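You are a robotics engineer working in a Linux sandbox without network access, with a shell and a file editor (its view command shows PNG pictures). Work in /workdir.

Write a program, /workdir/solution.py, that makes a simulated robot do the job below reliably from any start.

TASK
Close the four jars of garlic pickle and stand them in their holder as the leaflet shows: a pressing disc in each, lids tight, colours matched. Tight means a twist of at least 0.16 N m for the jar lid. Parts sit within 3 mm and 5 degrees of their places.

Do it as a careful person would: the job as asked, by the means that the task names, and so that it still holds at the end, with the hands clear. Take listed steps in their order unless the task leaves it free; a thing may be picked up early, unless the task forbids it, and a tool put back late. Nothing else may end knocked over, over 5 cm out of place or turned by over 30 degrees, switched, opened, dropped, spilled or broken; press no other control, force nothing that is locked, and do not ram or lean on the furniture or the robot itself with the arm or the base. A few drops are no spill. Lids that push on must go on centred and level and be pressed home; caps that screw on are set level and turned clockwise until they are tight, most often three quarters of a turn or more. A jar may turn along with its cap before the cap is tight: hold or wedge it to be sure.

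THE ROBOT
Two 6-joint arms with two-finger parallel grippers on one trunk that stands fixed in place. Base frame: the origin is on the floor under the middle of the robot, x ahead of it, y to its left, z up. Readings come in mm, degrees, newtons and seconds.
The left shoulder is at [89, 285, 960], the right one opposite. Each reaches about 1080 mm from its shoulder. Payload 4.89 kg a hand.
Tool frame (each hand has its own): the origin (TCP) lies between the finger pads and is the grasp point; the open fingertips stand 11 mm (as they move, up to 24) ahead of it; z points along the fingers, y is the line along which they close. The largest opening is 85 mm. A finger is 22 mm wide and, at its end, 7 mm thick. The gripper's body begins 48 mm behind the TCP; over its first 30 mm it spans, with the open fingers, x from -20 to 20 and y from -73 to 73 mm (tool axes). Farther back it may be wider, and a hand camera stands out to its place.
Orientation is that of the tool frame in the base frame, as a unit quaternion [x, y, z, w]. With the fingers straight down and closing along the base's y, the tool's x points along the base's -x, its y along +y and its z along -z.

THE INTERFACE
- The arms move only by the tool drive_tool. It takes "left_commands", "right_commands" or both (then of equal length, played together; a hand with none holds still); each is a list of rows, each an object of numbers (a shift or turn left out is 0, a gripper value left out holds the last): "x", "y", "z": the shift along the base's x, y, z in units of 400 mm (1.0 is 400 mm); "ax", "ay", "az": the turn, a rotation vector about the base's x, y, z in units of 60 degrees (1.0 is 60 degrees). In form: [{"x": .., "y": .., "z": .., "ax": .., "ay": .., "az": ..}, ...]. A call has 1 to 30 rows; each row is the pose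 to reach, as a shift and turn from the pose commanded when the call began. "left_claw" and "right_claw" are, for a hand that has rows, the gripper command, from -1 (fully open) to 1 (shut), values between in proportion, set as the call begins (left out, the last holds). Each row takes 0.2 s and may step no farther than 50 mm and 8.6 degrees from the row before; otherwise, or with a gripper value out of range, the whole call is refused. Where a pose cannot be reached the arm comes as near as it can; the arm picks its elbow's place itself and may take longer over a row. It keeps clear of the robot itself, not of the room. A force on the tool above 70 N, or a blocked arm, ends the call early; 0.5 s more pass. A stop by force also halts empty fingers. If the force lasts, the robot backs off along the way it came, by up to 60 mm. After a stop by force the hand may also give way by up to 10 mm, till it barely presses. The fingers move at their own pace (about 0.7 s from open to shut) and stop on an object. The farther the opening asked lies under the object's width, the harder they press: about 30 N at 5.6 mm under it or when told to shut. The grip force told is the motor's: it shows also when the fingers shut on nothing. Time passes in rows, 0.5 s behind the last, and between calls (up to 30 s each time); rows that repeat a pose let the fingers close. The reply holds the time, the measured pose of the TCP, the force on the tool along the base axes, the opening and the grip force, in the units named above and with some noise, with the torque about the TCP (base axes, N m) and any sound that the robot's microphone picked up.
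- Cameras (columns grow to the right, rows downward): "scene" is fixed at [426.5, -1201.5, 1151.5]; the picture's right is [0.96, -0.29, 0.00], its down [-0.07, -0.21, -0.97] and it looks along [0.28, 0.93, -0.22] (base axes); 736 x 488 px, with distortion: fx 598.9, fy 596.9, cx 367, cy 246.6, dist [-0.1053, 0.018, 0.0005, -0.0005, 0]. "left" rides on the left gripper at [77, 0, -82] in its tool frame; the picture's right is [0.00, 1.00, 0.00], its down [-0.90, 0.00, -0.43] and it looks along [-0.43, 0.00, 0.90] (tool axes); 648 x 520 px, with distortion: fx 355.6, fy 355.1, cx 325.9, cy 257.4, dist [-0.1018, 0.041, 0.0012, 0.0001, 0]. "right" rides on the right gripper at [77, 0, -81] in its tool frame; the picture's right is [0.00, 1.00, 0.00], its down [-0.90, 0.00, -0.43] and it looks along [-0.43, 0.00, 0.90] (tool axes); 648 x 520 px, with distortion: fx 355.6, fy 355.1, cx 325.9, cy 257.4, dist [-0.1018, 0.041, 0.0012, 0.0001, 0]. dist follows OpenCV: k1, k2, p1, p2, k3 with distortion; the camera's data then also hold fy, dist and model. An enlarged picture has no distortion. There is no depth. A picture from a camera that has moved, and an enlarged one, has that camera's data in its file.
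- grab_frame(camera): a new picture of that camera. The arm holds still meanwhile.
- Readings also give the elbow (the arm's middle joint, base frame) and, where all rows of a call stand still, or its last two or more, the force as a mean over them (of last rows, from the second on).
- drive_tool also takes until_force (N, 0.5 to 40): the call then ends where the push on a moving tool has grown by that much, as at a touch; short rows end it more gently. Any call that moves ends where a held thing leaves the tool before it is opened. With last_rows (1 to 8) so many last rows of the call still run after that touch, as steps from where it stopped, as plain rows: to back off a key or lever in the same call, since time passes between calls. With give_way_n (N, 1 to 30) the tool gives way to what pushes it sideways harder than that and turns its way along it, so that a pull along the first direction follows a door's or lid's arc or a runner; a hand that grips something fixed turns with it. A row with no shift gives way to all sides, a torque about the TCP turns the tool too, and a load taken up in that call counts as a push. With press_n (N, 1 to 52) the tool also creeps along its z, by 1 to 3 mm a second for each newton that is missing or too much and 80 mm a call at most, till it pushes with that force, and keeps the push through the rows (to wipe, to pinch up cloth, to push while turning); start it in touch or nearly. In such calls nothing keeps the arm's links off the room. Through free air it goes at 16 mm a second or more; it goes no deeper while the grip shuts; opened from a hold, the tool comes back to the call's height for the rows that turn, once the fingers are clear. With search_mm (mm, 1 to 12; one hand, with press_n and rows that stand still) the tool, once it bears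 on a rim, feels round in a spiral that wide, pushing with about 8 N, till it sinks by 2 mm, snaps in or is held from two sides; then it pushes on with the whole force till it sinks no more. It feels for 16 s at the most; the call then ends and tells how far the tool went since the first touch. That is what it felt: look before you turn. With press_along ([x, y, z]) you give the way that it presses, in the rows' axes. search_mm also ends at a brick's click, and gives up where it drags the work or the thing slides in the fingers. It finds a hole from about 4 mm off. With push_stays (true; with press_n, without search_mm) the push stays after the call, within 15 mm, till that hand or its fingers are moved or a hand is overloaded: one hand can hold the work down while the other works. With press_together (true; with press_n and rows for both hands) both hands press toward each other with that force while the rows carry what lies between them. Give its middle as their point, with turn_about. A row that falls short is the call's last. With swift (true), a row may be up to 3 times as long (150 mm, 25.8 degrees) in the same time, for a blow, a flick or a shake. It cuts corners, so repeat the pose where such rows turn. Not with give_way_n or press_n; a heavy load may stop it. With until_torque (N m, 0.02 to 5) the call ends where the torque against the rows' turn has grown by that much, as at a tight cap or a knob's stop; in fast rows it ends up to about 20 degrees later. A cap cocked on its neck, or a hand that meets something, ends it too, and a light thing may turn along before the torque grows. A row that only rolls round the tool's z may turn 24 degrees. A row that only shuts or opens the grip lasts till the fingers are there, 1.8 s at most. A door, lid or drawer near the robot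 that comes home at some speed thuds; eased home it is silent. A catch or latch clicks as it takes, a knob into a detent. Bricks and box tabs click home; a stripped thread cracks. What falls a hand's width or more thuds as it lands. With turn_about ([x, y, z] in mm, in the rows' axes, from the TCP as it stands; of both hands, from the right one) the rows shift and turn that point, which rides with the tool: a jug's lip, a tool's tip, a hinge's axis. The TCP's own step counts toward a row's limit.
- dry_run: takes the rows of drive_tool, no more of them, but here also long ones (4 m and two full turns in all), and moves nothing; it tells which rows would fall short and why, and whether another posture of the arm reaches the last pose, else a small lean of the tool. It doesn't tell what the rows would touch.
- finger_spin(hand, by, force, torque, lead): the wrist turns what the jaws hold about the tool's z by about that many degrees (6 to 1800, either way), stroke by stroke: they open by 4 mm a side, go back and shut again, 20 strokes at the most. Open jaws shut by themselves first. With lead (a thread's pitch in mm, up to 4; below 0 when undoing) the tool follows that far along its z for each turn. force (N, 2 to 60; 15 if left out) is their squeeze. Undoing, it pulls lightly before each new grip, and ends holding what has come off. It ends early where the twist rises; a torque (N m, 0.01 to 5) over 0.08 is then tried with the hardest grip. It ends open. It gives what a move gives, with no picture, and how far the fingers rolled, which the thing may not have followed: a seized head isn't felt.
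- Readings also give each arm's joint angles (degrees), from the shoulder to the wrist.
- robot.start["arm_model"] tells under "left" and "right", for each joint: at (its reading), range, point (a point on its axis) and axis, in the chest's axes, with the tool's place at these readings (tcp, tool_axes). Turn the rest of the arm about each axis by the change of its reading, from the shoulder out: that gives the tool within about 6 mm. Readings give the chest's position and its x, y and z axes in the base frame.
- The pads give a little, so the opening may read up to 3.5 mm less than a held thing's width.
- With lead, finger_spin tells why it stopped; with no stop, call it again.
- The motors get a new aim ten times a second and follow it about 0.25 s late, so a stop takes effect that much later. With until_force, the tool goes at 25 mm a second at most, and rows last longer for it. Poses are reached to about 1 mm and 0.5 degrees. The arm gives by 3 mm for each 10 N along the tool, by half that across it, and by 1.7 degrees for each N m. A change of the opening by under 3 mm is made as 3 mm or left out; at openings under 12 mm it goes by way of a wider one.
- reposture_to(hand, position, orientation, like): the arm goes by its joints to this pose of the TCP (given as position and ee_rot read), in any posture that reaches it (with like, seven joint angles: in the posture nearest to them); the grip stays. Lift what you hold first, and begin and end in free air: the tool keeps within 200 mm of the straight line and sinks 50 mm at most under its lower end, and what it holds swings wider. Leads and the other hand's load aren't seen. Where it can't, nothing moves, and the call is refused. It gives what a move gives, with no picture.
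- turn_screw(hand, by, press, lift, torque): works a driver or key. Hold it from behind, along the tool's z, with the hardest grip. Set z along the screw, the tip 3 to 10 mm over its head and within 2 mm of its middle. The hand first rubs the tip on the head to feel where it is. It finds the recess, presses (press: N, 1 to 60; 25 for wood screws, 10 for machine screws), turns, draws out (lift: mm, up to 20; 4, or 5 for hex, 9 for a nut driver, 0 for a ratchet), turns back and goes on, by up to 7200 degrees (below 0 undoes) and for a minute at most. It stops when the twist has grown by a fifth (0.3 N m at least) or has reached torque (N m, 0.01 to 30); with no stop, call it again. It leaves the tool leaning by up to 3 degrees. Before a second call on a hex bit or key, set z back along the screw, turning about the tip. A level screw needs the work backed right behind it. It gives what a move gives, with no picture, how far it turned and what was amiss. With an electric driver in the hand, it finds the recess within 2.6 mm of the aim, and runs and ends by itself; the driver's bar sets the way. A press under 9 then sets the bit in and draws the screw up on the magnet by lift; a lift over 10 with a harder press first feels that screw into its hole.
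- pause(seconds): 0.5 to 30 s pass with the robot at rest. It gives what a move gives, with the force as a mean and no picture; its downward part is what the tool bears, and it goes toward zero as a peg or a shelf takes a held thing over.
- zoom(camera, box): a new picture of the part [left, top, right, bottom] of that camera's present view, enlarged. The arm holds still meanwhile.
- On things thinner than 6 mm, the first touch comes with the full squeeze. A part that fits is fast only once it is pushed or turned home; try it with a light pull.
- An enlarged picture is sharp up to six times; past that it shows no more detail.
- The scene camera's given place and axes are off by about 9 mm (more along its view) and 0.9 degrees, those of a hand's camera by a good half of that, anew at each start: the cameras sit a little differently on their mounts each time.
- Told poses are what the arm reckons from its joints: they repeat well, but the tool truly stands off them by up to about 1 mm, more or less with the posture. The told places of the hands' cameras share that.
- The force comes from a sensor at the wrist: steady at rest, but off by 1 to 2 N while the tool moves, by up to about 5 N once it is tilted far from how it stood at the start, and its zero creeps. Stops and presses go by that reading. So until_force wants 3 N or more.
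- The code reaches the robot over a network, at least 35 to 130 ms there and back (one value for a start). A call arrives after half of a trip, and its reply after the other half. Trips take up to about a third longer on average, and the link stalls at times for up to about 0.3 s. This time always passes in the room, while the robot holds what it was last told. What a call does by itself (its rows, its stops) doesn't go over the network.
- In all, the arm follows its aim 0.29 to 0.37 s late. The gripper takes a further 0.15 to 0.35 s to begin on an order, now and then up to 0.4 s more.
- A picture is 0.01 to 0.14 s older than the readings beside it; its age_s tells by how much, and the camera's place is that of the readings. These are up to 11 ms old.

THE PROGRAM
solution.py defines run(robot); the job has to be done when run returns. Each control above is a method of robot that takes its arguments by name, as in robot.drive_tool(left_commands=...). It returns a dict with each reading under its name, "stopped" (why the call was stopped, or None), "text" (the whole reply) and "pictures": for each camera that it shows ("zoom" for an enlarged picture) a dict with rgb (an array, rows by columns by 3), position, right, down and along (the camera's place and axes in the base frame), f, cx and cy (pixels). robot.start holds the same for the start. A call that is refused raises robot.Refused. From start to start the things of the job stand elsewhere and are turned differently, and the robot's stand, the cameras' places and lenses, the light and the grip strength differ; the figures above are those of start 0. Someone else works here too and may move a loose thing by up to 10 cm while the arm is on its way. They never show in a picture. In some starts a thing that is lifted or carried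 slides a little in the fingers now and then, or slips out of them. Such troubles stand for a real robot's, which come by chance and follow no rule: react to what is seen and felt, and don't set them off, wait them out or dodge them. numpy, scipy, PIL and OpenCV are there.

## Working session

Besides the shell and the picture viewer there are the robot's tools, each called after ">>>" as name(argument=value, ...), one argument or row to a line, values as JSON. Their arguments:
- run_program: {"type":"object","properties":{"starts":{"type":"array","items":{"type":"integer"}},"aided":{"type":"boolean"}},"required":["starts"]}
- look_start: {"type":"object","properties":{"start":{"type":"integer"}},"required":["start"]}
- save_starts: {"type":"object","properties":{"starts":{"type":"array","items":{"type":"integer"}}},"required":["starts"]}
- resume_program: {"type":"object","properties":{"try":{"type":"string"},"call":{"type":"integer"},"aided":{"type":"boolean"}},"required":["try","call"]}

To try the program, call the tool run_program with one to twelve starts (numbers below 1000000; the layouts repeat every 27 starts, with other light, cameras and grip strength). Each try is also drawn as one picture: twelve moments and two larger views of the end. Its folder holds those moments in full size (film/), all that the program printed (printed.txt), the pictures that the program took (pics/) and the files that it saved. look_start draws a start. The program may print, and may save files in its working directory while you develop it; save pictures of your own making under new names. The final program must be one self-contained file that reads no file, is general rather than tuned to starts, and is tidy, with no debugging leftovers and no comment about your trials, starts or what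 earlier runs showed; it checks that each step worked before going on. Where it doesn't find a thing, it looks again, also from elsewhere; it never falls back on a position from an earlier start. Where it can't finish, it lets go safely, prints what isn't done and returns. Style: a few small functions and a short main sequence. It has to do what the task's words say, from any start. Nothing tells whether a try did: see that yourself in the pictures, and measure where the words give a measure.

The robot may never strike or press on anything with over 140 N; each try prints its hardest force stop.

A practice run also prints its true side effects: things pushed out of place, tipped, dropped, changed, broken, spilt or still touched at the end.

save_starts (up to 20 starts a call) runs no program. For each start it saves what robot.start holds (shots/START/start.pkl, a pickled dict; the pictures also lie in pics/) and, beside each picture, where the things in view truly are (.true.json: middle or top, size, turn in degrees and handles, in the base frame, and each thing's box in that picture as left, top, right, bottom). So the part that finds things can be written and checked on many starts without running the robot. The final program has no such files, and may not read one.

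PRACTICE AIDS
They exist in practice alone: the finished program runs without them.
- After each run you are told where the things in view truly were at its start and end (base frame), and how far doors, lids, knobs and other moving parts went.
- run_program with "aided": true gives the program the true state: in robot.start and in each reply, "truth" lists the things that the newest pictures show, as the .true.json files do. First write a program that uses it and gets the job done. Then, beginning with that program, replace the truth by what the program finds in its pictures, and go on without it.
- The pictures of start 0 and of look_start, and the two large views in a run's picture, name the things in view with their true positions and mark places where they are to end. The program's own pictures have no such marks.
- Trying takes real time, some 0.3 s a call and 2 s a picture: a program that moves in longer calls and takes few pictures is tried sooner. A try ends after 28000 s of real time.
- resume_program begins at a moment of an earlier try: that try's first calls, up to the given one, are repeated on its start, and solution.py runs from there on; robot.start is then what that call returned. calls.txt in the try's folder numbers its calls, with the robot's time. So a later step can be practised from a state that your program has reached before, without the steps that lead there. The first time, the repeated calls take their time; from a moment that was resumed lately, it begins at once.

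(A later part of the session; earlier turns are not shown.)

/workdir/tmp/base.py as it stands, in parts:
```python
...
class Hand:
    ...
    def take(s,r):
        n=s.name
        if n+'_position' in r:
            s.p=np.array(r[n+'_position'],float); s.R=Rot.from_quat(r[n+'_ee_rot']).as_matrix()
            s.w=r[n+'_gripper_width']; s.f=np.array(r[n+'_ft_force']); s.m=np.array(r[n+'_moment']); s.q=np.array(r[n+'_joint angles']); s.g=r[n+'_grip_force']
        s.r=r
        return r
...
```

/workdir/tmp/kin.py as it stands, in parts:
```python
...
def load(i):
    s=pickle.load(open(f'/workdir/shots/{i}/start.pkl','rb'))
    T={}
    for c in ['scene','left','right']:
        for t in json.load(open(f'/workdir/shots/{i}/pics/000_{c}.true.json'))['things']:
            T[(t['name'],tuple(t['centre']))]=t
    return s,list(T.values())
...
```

View /workdir/tmp/m.png

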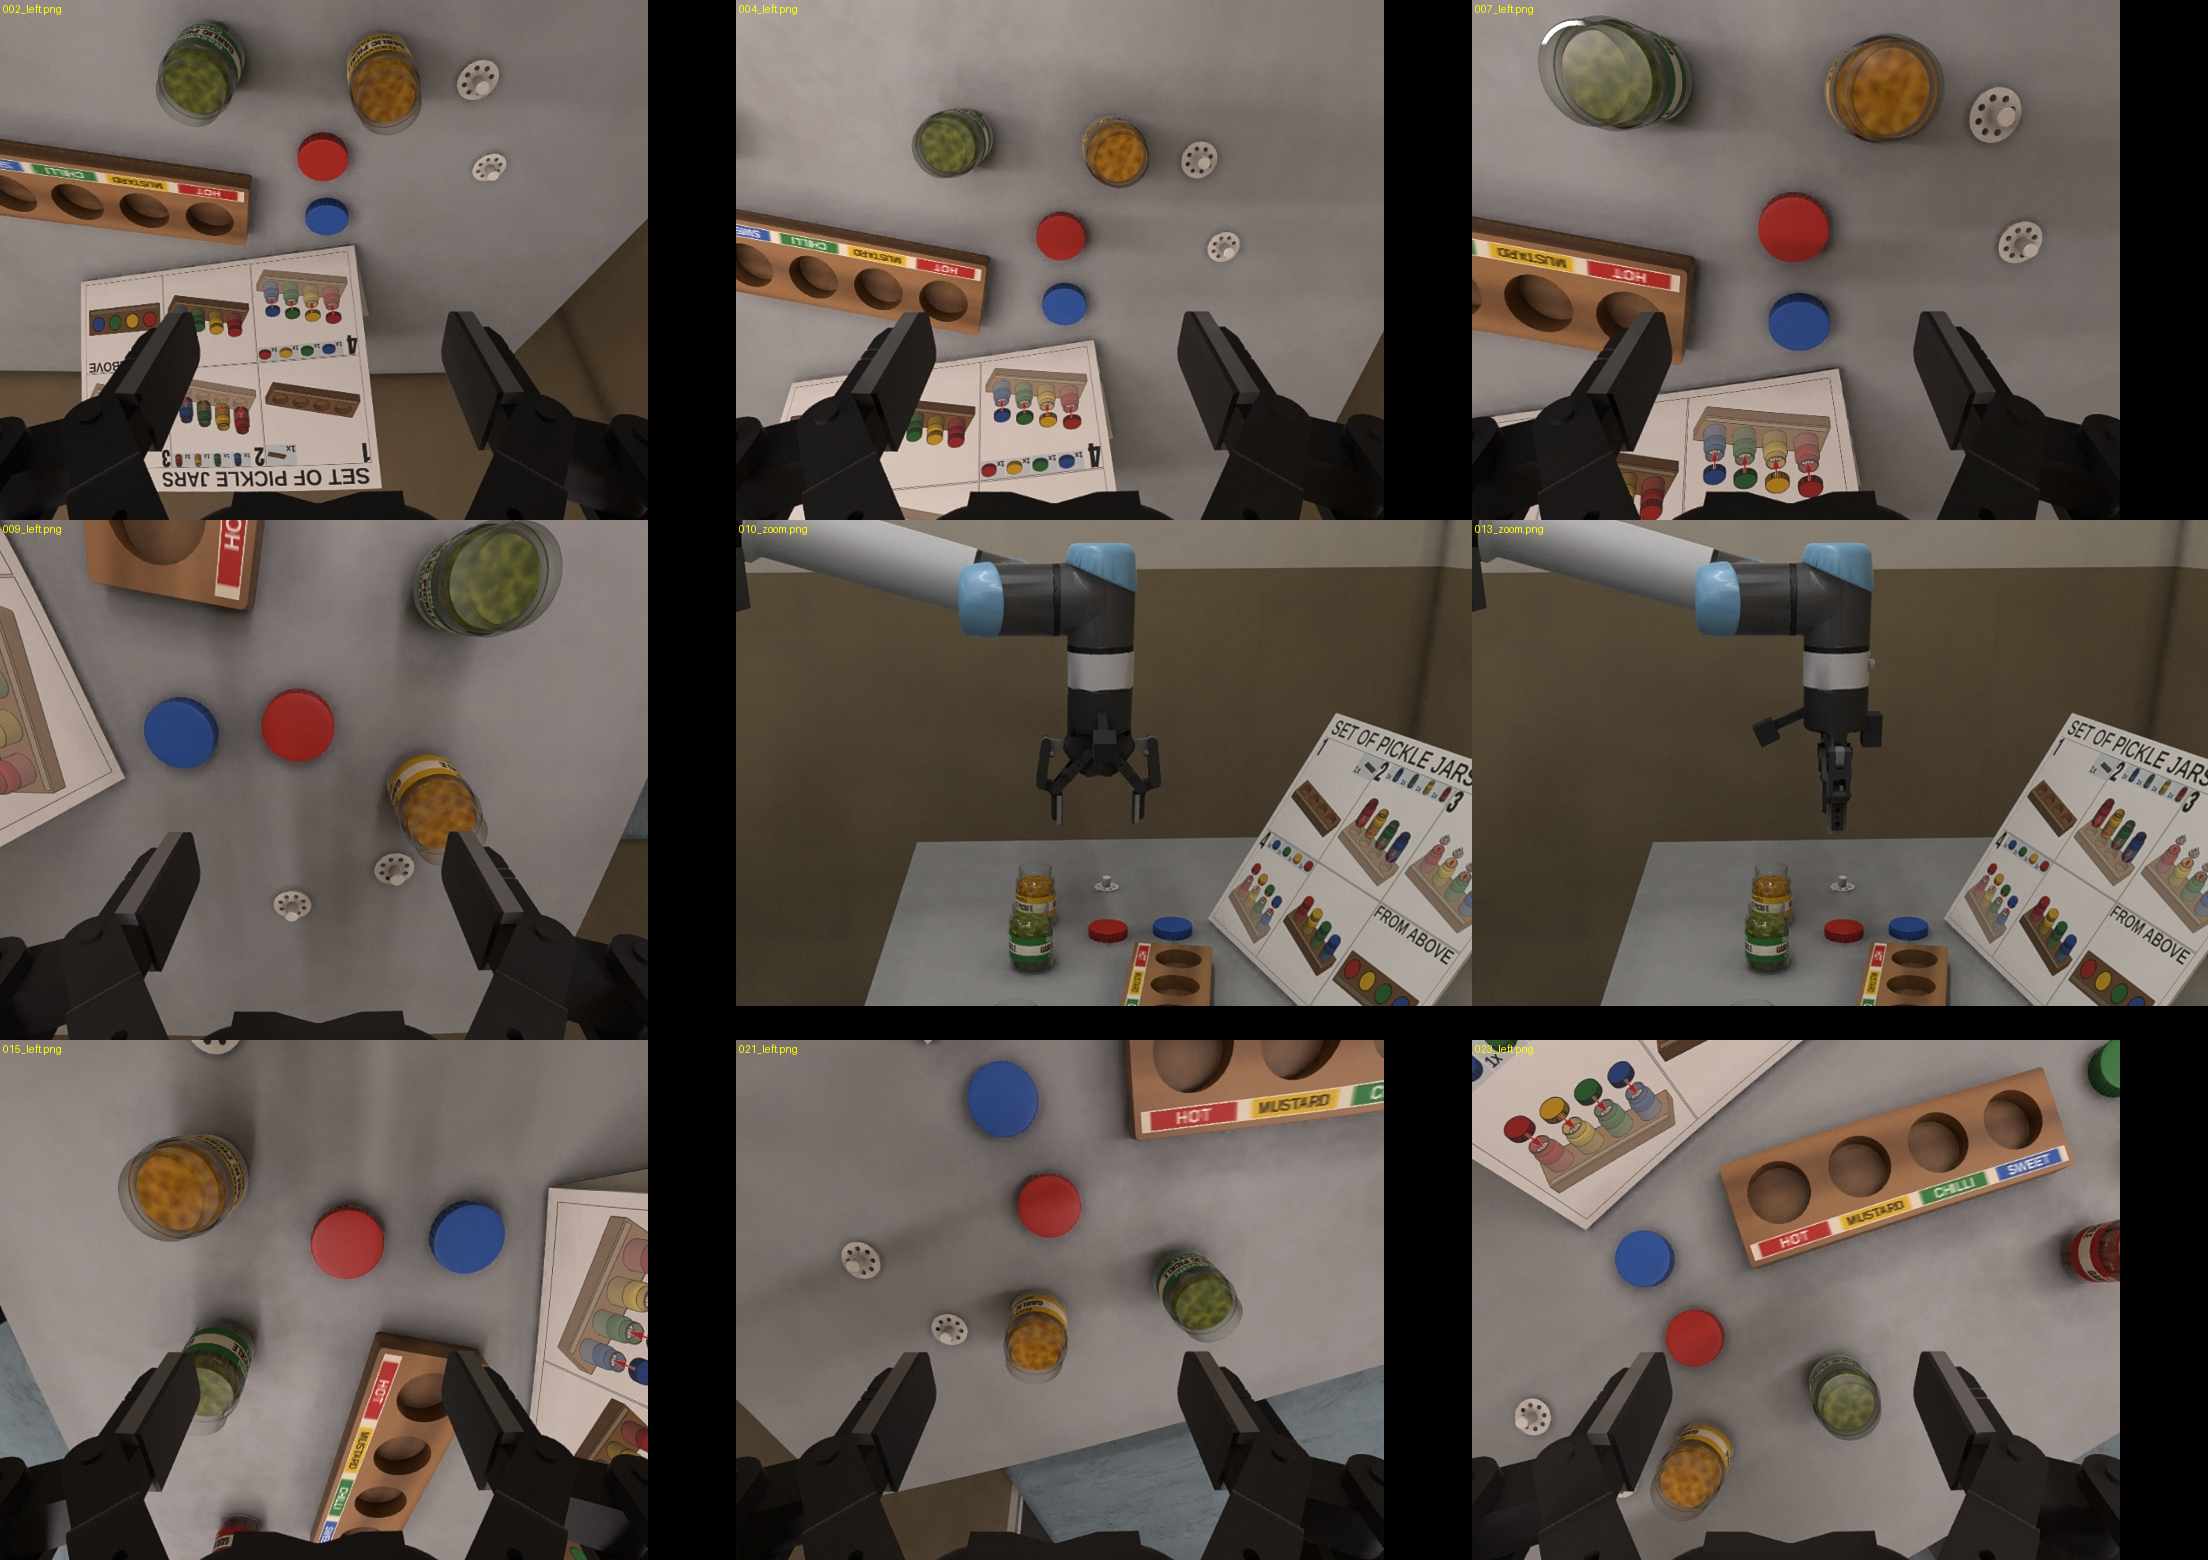

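View /workdir/tmp/m2.png

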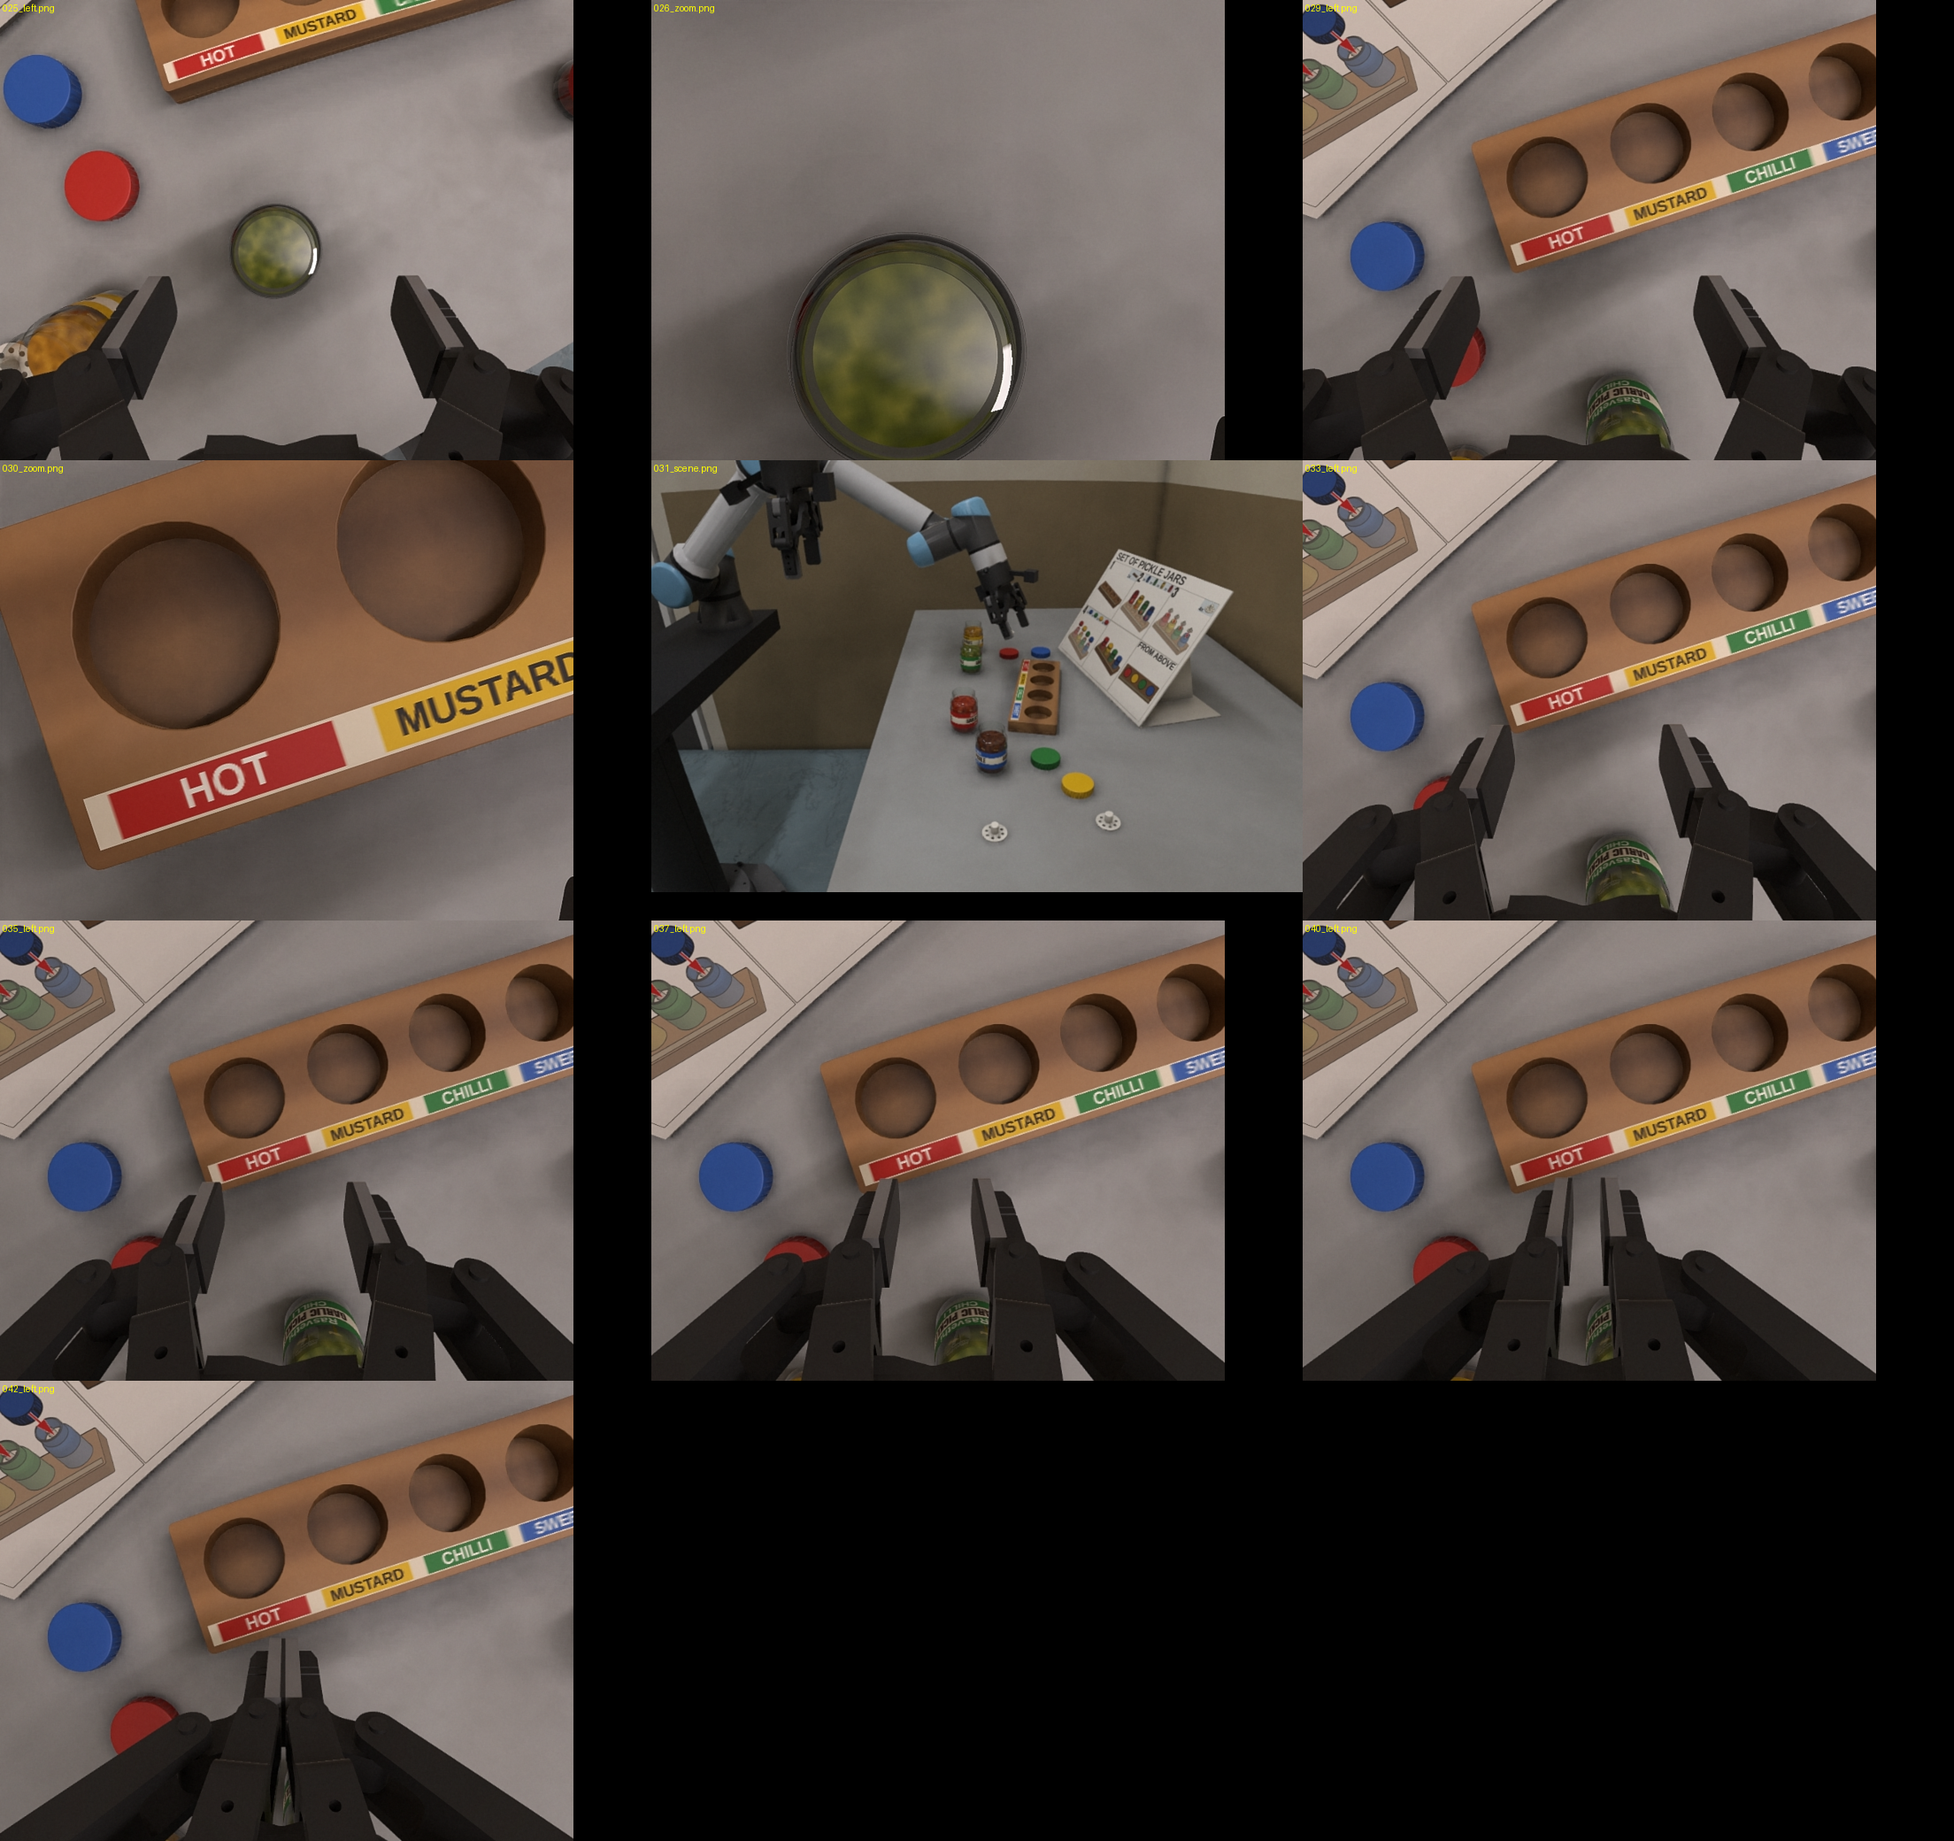

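```bash
cd /workdir; cat > tmp/vis.py <<'E'
import numpy as np, cv2, pickle
from scipy.spatial.transform import Rotation as Rot
from scipy.optimize import least_squares
from scipy.ndimage import map_coordinates, gaussian_filter1d
np.set_printoptions(precision=2,suppress=True,linewidth=200)
class View:
    def __init__(s,c,fix=np.zeros(6)):
        s.c=c; s.rgb=c['rgb']; s.A0=np.array([c['right'],c['down'],c['along']],float).T; s.p0=np.array(c['position'],float)
        s.A0=Rot.from_matrix(s.A0).as_matrix()
        s.f=np.array([c['f'],c.get('fy',c['f'])]); s.o=np.array([c['cx'],c['cy']]); s.k=np.array(c.get('dist',np.zeros(5)),float)
        s.set(fix)
    def set(s,fix):
        s.A=s.A0@Rot.from_rotvec(fix[3:],degrees=True).as_matrix(); s.p=s.p0+s.A0@fix[:3]; return s
    def px(s,P):
        q=(np.asarray(P,float)-s.p)@s.A; x=q[...,0]/q[...,2]; y=q[...,1]/q[...,2]
        r=x*x+y*y; k=s.k; g=1+k[0]*r+k[1]*r*r
        return np.stack([x*g+2*k[2]*x*y+k[3]*(r+2*x*x),y*g+k[2]*(r+2*y*y)+2*k[3]*x*y],-1)*s.f+s.o
    def ray(s,uv):
        uv=np.asarray(uv,float)
        K=np.array([[s.f[0],0,s.o[0]],[0,s.f[1],s.o[1]],[0,0,1]])
        n=cv2.undistortPointsIter(uv.reshape(-1,1,2),K,s.k,None,None,(3,30,1e-9)).reshape(uv.shape)
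        return np.concatenate([n,np.ones(n.shape[:-1]+(1,))],-1)@s.A.T
    def on(s,uv,z):
        d=s.ray(uv); return s.p+d*((z-s.p[2])/d[...,2])[...,None]
    def sample(s,P):
        uv=s.px(P).astype(np.float32)
        return cv2.remap(s.rgb.astype(np.float32),uv[...,0],uv[...,1],cv2.INTER_LINEAR,borderValue=(np.nan,)*3)
    def ortho(s,c,half,res):
        g=np.arange(-half,half+1e-6,res); X,Y=np.meshgrid(g,g,indexing='ij')
        return s.sample(np.stack([c[0]-X,c[1]-Y,np.full(X.shape,c[2])],-1))
def edge_pts(v,c,r,span,n=72,sign=1):
    a=np.arange(n)*2*np.pi/n; u=np.stack([np.cos(a),np.sin(a),0*a],-1); t=np.arange(-span,span+.01,.1)
    P=np.array(c)+u[:,None]*(r+t)[None,:,None]
    I=v.sample(P).sum(-1)
    G=sign*gaussian_filter1d(I,3,axis=1,order=1)
    ok=np.isfinite(G).all(1); k=np.nan_to_num(G).argmax(1); ok&=(k>0)&(k<len(t)-1)
    return v.px(P[np.arange(n),k])[ok]
def fit_circle(v,c,r,spans=(6,3,1.5),sign=1,free=True):
    c=np.array(c,float)
    for sp in spans:
        uv=edge_pts(v,c,r,sp,sign=sign)
        if len(uv)<40: return None
        P=v.on(uv,c[2])
        f=lambda x: np.hypot(*(P[:,:2]-x[:2]).T)-x[2]
        x=least_squares(f,[*c[:2],r],loss='cauchy',f_scale=.3).x; c[:2]=x[:2]; r=x[2]
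    e=f(x); return c,r,uv[np.abs(e)<.6],np.median(np.abs(e))
E
python3 - <<'E'
import sys; sys.path.insert(0,'/workdir/tmp')
from vis import *
LOG=pickle.load(open('runs/004_start1/log.pkl','rb'))
for l in LOG:
    c=l['cam']; print(l['tag'],l['R'].T@(c['position']-l['p']),c['f'],c['cx'],c['cy'],c['age_s'])
print([t for t in LOG[0]['truth']][:20] if isinstance(LOG[0]['truth'],list) else LOG[0]['truth'])
H=np.array([907,49,764.]); a=np.radians(-102); ex=np.array([np.cos(a),np.sin(a),0]); ey=np.array([-np.sin(a),np.cos(a),0])
ims=[]
for l in LOG:
    if l['tag'] in 'b c g i'.split():
        v=View(l['cam']); ims.append(v.ortho(H,170,.8))
cv2.imwrite('tmp/m.png',np.nan_to_num(np.hstack(ims))[...,::-1])
E
```

```text
a [ 77.02   0.65 -81.73] 355.6 325.9 257.4 0.032
b [ 77.     0.67 -81.3 ] 355.6 325.9 257.4 0.018
c [ 76.9    0.48 -81.6 ] 355.6 325.9 257.4 0.028
d [ 76.39  -0.13 -81.21] 355.6 325.9 257.4 0.015
e [ 77.44   0.02 -81.44] 355.6 325.9 257.4 0.031
f [ 76.21  -0.47 -81.8 ] 355.6 325.9 257.4 0.028
g [ 76.51  -0.39 -81.4 ] 355.6 325.9 257.4 0.014
h [ 76.84  -0.32 -81.42] 355.6 325.9 257.4 0.024
hz [ 76.92  -0.37 -81.39] 898.9 326.3 331.9 0.024
i [ 76.37  -0.52 -82.14] 355.6 325.9 257.4 0.044
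iz [ 76.41  -0.44 -82.12] 898.9 326.3 331.9 0.021
w60 [ 76.46  -0.74 -81.68] 355.6 325.9 257.4 0.018
w50 [ 76.43  -0.6  -81.69] 355.6 325.9 257.4 0.038
w30 [ 76.43  -0.6  -81.69] 355.6 325.9 257.4 0.014
w11 [ 76.51  -0.65 -81.66] 355.6 325.9 257.4 0.044
w0 [ 76.51  -0.65 -81.66] 355.6 325.9 257.4 0.031
[{'name': 'wooden jar holder', 'centre': [907.0, 49.0, 752.0], 'size': [300.0, 92.0, 24.0], 'yaw': -102.0, 'tilt': 0, 'foot_top_z': [740.0, 764.0]}, {'name': 'pickle jar', 'centre': [750.0, -73.0, 779.0], 'size': [52.0, 52.0, 79.0], 'yaw': -113.0, 'tilt': 0, 'foot_top_z': [740.0, 819.0]}, {'name': 'pressing disc', 'centre': [792.0, -355.0, 749.0], 'size': [35.0, 35.0, 18.0], 'yaw': -107.0, 'tilt': 0, 'foot_top_z': [740.0, 758.0]}, {'name': 'pickle jar', 'centre': [775.0, 326.0, 779.0], 'size': [52.0, 52.0, 79.0], 'yaw': -64.0, 'tilt': 0, 'foot_top_z': [740.0, 819.0]}, {'name': 'pressing disc', 'centre': [788.0, 415.0, 749.0], 'size': [35.0, 35.0, 18.0], 'yaw': -70.0, 'tilt': 0, 'foot_top_z': [740.0, 758.0]}, {'name': 'pickle jar', 'centre': [767.0, 191.0, 779.0], 'size': [52.0, 52.0, 79.0], 'yaw': -98.0, 'tilt': 0, 'foot_top_z': [740.0, 819.0]}, {'name': 'pressing disc', 'centre': [957.0, -341.0, 749.0], 'size': [35.0, 35.0, 18.0], 'yaw': -91.0, 'tilt': 0, 'foot_top_z': [740.0, 758.0]}, {'name': 'pickle jar', 'centre': [795.0, -200.0, 779.0], 'size': [52.0, 52.0, 79.0], 'yaw': -81.0, 'tilt': 0, 'foot_top_z': [740.0, 819.0]}, {'name': 'pressing disc', 'centre': [880.0, 457.0, 749.0], 'size': [35.0, 35.0, 18.0], 'yaw': -110.0, 'tilt': 0, 'foot_top_z': [740.0, 758.0]}, {'name': 'jar lid', 'centre': [867.0, 281.0, 747.0], 'size': [50.0, 50.0, 14.0], 'yaw': -92.0, 'tilt': 0, 'foot_top_z': [740.0, 753.0]}, {'name': 'jar lid', 'centre': [928.0, -262.0, 747.0], 'size': [50.0, 50.0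, 14.0], 'yaw': -90.0, 'tilt': 0, 'foot_top_z': [740.0, 753.0]}, {'name': 'jar lid', 'centre': [889.0, -188.0, 747.0], 'size': [50.0, 50.0, 14.0], 'yaw': -113.0, 'tilt': 0, 'foot_top_z': [740.0, 753.0]}, {'name': 'jar lid', 'centre': [951.0, 285.0, 747.0], 'size': [50.0, 50.0, 14.0], 'yaw': -84.0, 'tilt': 0, 'foot_top_z': [740.0, 753.0]}, {'name': 'leaflet', 'centre': [1139.0, 134.0, 873.0], 'size': [420.0, 193.0, 265.0], 'yaw': -79.0, 'tilt': 0, 'foot_top_z': [740.0, 1005.0]}][ WARN:0@0.402] global loadsave.cpp:1063 imwrite_ Unsupported depth image for selected encoder is fallbacked to CV_8U.
```

View /workdir/tmp/m.png

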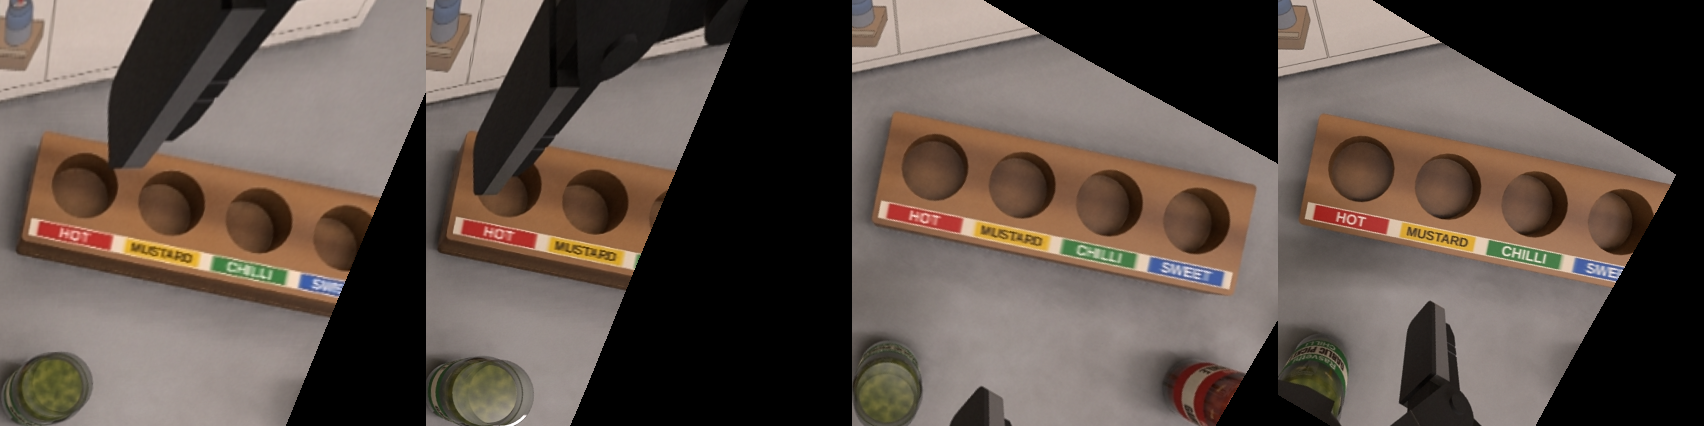

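```bash
cd /workdir; cat > tmp/base.py <<'E'
import pickle, time
import numpy as np
from scipy.spatial.transform import Rotation as Rot
np.set_printoptions(precision=2,suppress=True,linewidth=200)
def ori(az,tilt,roll=0):
    return Rot.from_euler('ZYZ',[az,-tilt,roll],degrees=True).as_matrix()@np.diag([-1.,1,-1])
LOG=[]
class Hand:
    def __init__(s,robot,name,a=None):
        s.robot=robot; s.name=name; s.take(robot.start); s.a=np.array([0.,0,0] if a is None else a,float)
    def take(s,r):
        n=s.name
        if n+'_position' in r:
            s.p=np.array(r[n+'_position'],float); s.R=Rot.from_quat(r[n+'_ee_rot']).as_matrix()
            s.w=r[n+'_gripper_width']; s.f=np.array(r[n+'_ft_force']); s.m=np.array(r[n+'_moment']); s.q=np.array(r[n+'_joint angles']); s.g=r[n+'_grip_force']
        s.r=r
        return r
    def rows(s,rows,claw=None,**kw):
        a={s.name+'_commands':[dict(x=d[0]/400,y=d[1]/400,z=d[2]/400,ax=v[0]/60,ay=v[1]/60,az=v[2]/60) for d,v in rows]}
        if claw is not None: a[s.name+'_claw']=claw
        return s.take(s.robot.drive_tool(**a,**kw))
    def move(s,p,a=None,claw=None,step=45,astep=7,hold=1,**kw):
        a=s.a if a is None else np.array(a,float)
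        p=np.array(p,float); p0=s.p.copy(); a0=s.a.copy()
        Rs=Rot.from_matrix([ori(*(a0+(a-a0)*t)) for t in np.linspace(0,1,21)])
        ang=np.degrees((Rs[1:]*Rs[:-1].inv()).magnitude()).max()*20
        n=int(max(1,np.ceil(np.linalg.norm(p-p0)/step),np.ceil(ang/astep)))
        path=[(p0+(p-p0)*k/n,a0+(a-a0)*k/n) for k in range(1,n+1)]+[(p,a)]*hold
        m=22 if ang>60 else 30
        for i in range(0,len(path),m):
            rows=[(P-s.p,Rot.from_matrix(ori(*A)@s.R.T).as_rotvec(degrees=True)) for P,A in path[i:i+m]]
            r=s.rows(rows,claw,**kw)
            if r['stopped']: break
        s.a=a.copy()
        return r
    def grip(s,w):
        return s.rows([(np.zeros(3),np.zeros(3))],claw=float(np.clip(1-2*w/85,-1,1)))
    def show(s,t=''):
        print(t,s.name,'t',s.r.get('clock'),'p',s.p,'w',s.w,'g',s.g,'f',s.f,'m',s.m,'q',s.q[[3,6]],'stop',s.r['stopped'],{k:v for k,v in s.r.items() if not k.startswith(('left','right','chest','text','truth','pictures','clock','stopped'))})
    def pic(s,tag='',box=None):
        r=s.robot.grab_frame(camera=s.name) if box is None else s.robot.zoom(camera=s.name,box=[int(b) for b in box])
        c=r['pictures'][s.name if box is None else 'zoom']
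        LOG.append(dict(tag=tag,hand=s.name,p=s.p.copy(),R=s.R.copy(),a=s.a.copy(),w=s.w,q=s.q,cam=c,truth=r.get('truth')))
        return r
    def aim(s,T,a,dist,up=10):
        R=ori(*a); t=np.radians(25.5-up)
        return np.array(T)-R@(np.array([77,0,-81.5])+dist*np.array([-np.sin(t),0,np.cos(t)]))
def save(): pickle.dump(LOG,open('log.pkl','wb'))
def things(r,name): return [t for t in r['truth'] if name in t['name']]
E
cat > tmp/e2.py <<'E'
def run(robot):
    t0=time.time()
    H=np.array(things(robot.start,'holder')[0]['centre'])+[0,0,12]
    hands=[Hand(robot,'left'),Hand(robot,'right')]
    for h,s in zip(hands,(1,-1)): h.move([520,s*450,1060])
    for h,s in zip(hands,(1,-1)):
        m=np.array([s,1,s]); y0=45
        h.move([800,y0+s*300,1050],(0,0,0)); h.pic('s0'); h.show()
        h.move([720,y0+s*100,1050],(0,15,0)); h.pic('s1'); h.show()
        for a,d in [((-15,0,0),260),((-15,20,-90),260),((10,25,-180),260),((-15,20,90),260),((-45,25,180),260)]:
            a=m*a
            h.move(h.aim(H+[0,s*35,0],a,d),a); h.pic('c'); h.show()
        h.move([800,y0+s*120,1030],m*(-30,30,180)); h.pic('s2'); h.show()
        h.move([800,y0+s*330,1030],m*(-15,30,180)); h.pic('s3'); h.show()
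        h.move([520,s*450,1060],m*(-15,10,180))
    save(); print(time.time()-t0)
E
cat tmp/base.py tmp/e2.py > solution.py
```

```text
(no output)
```

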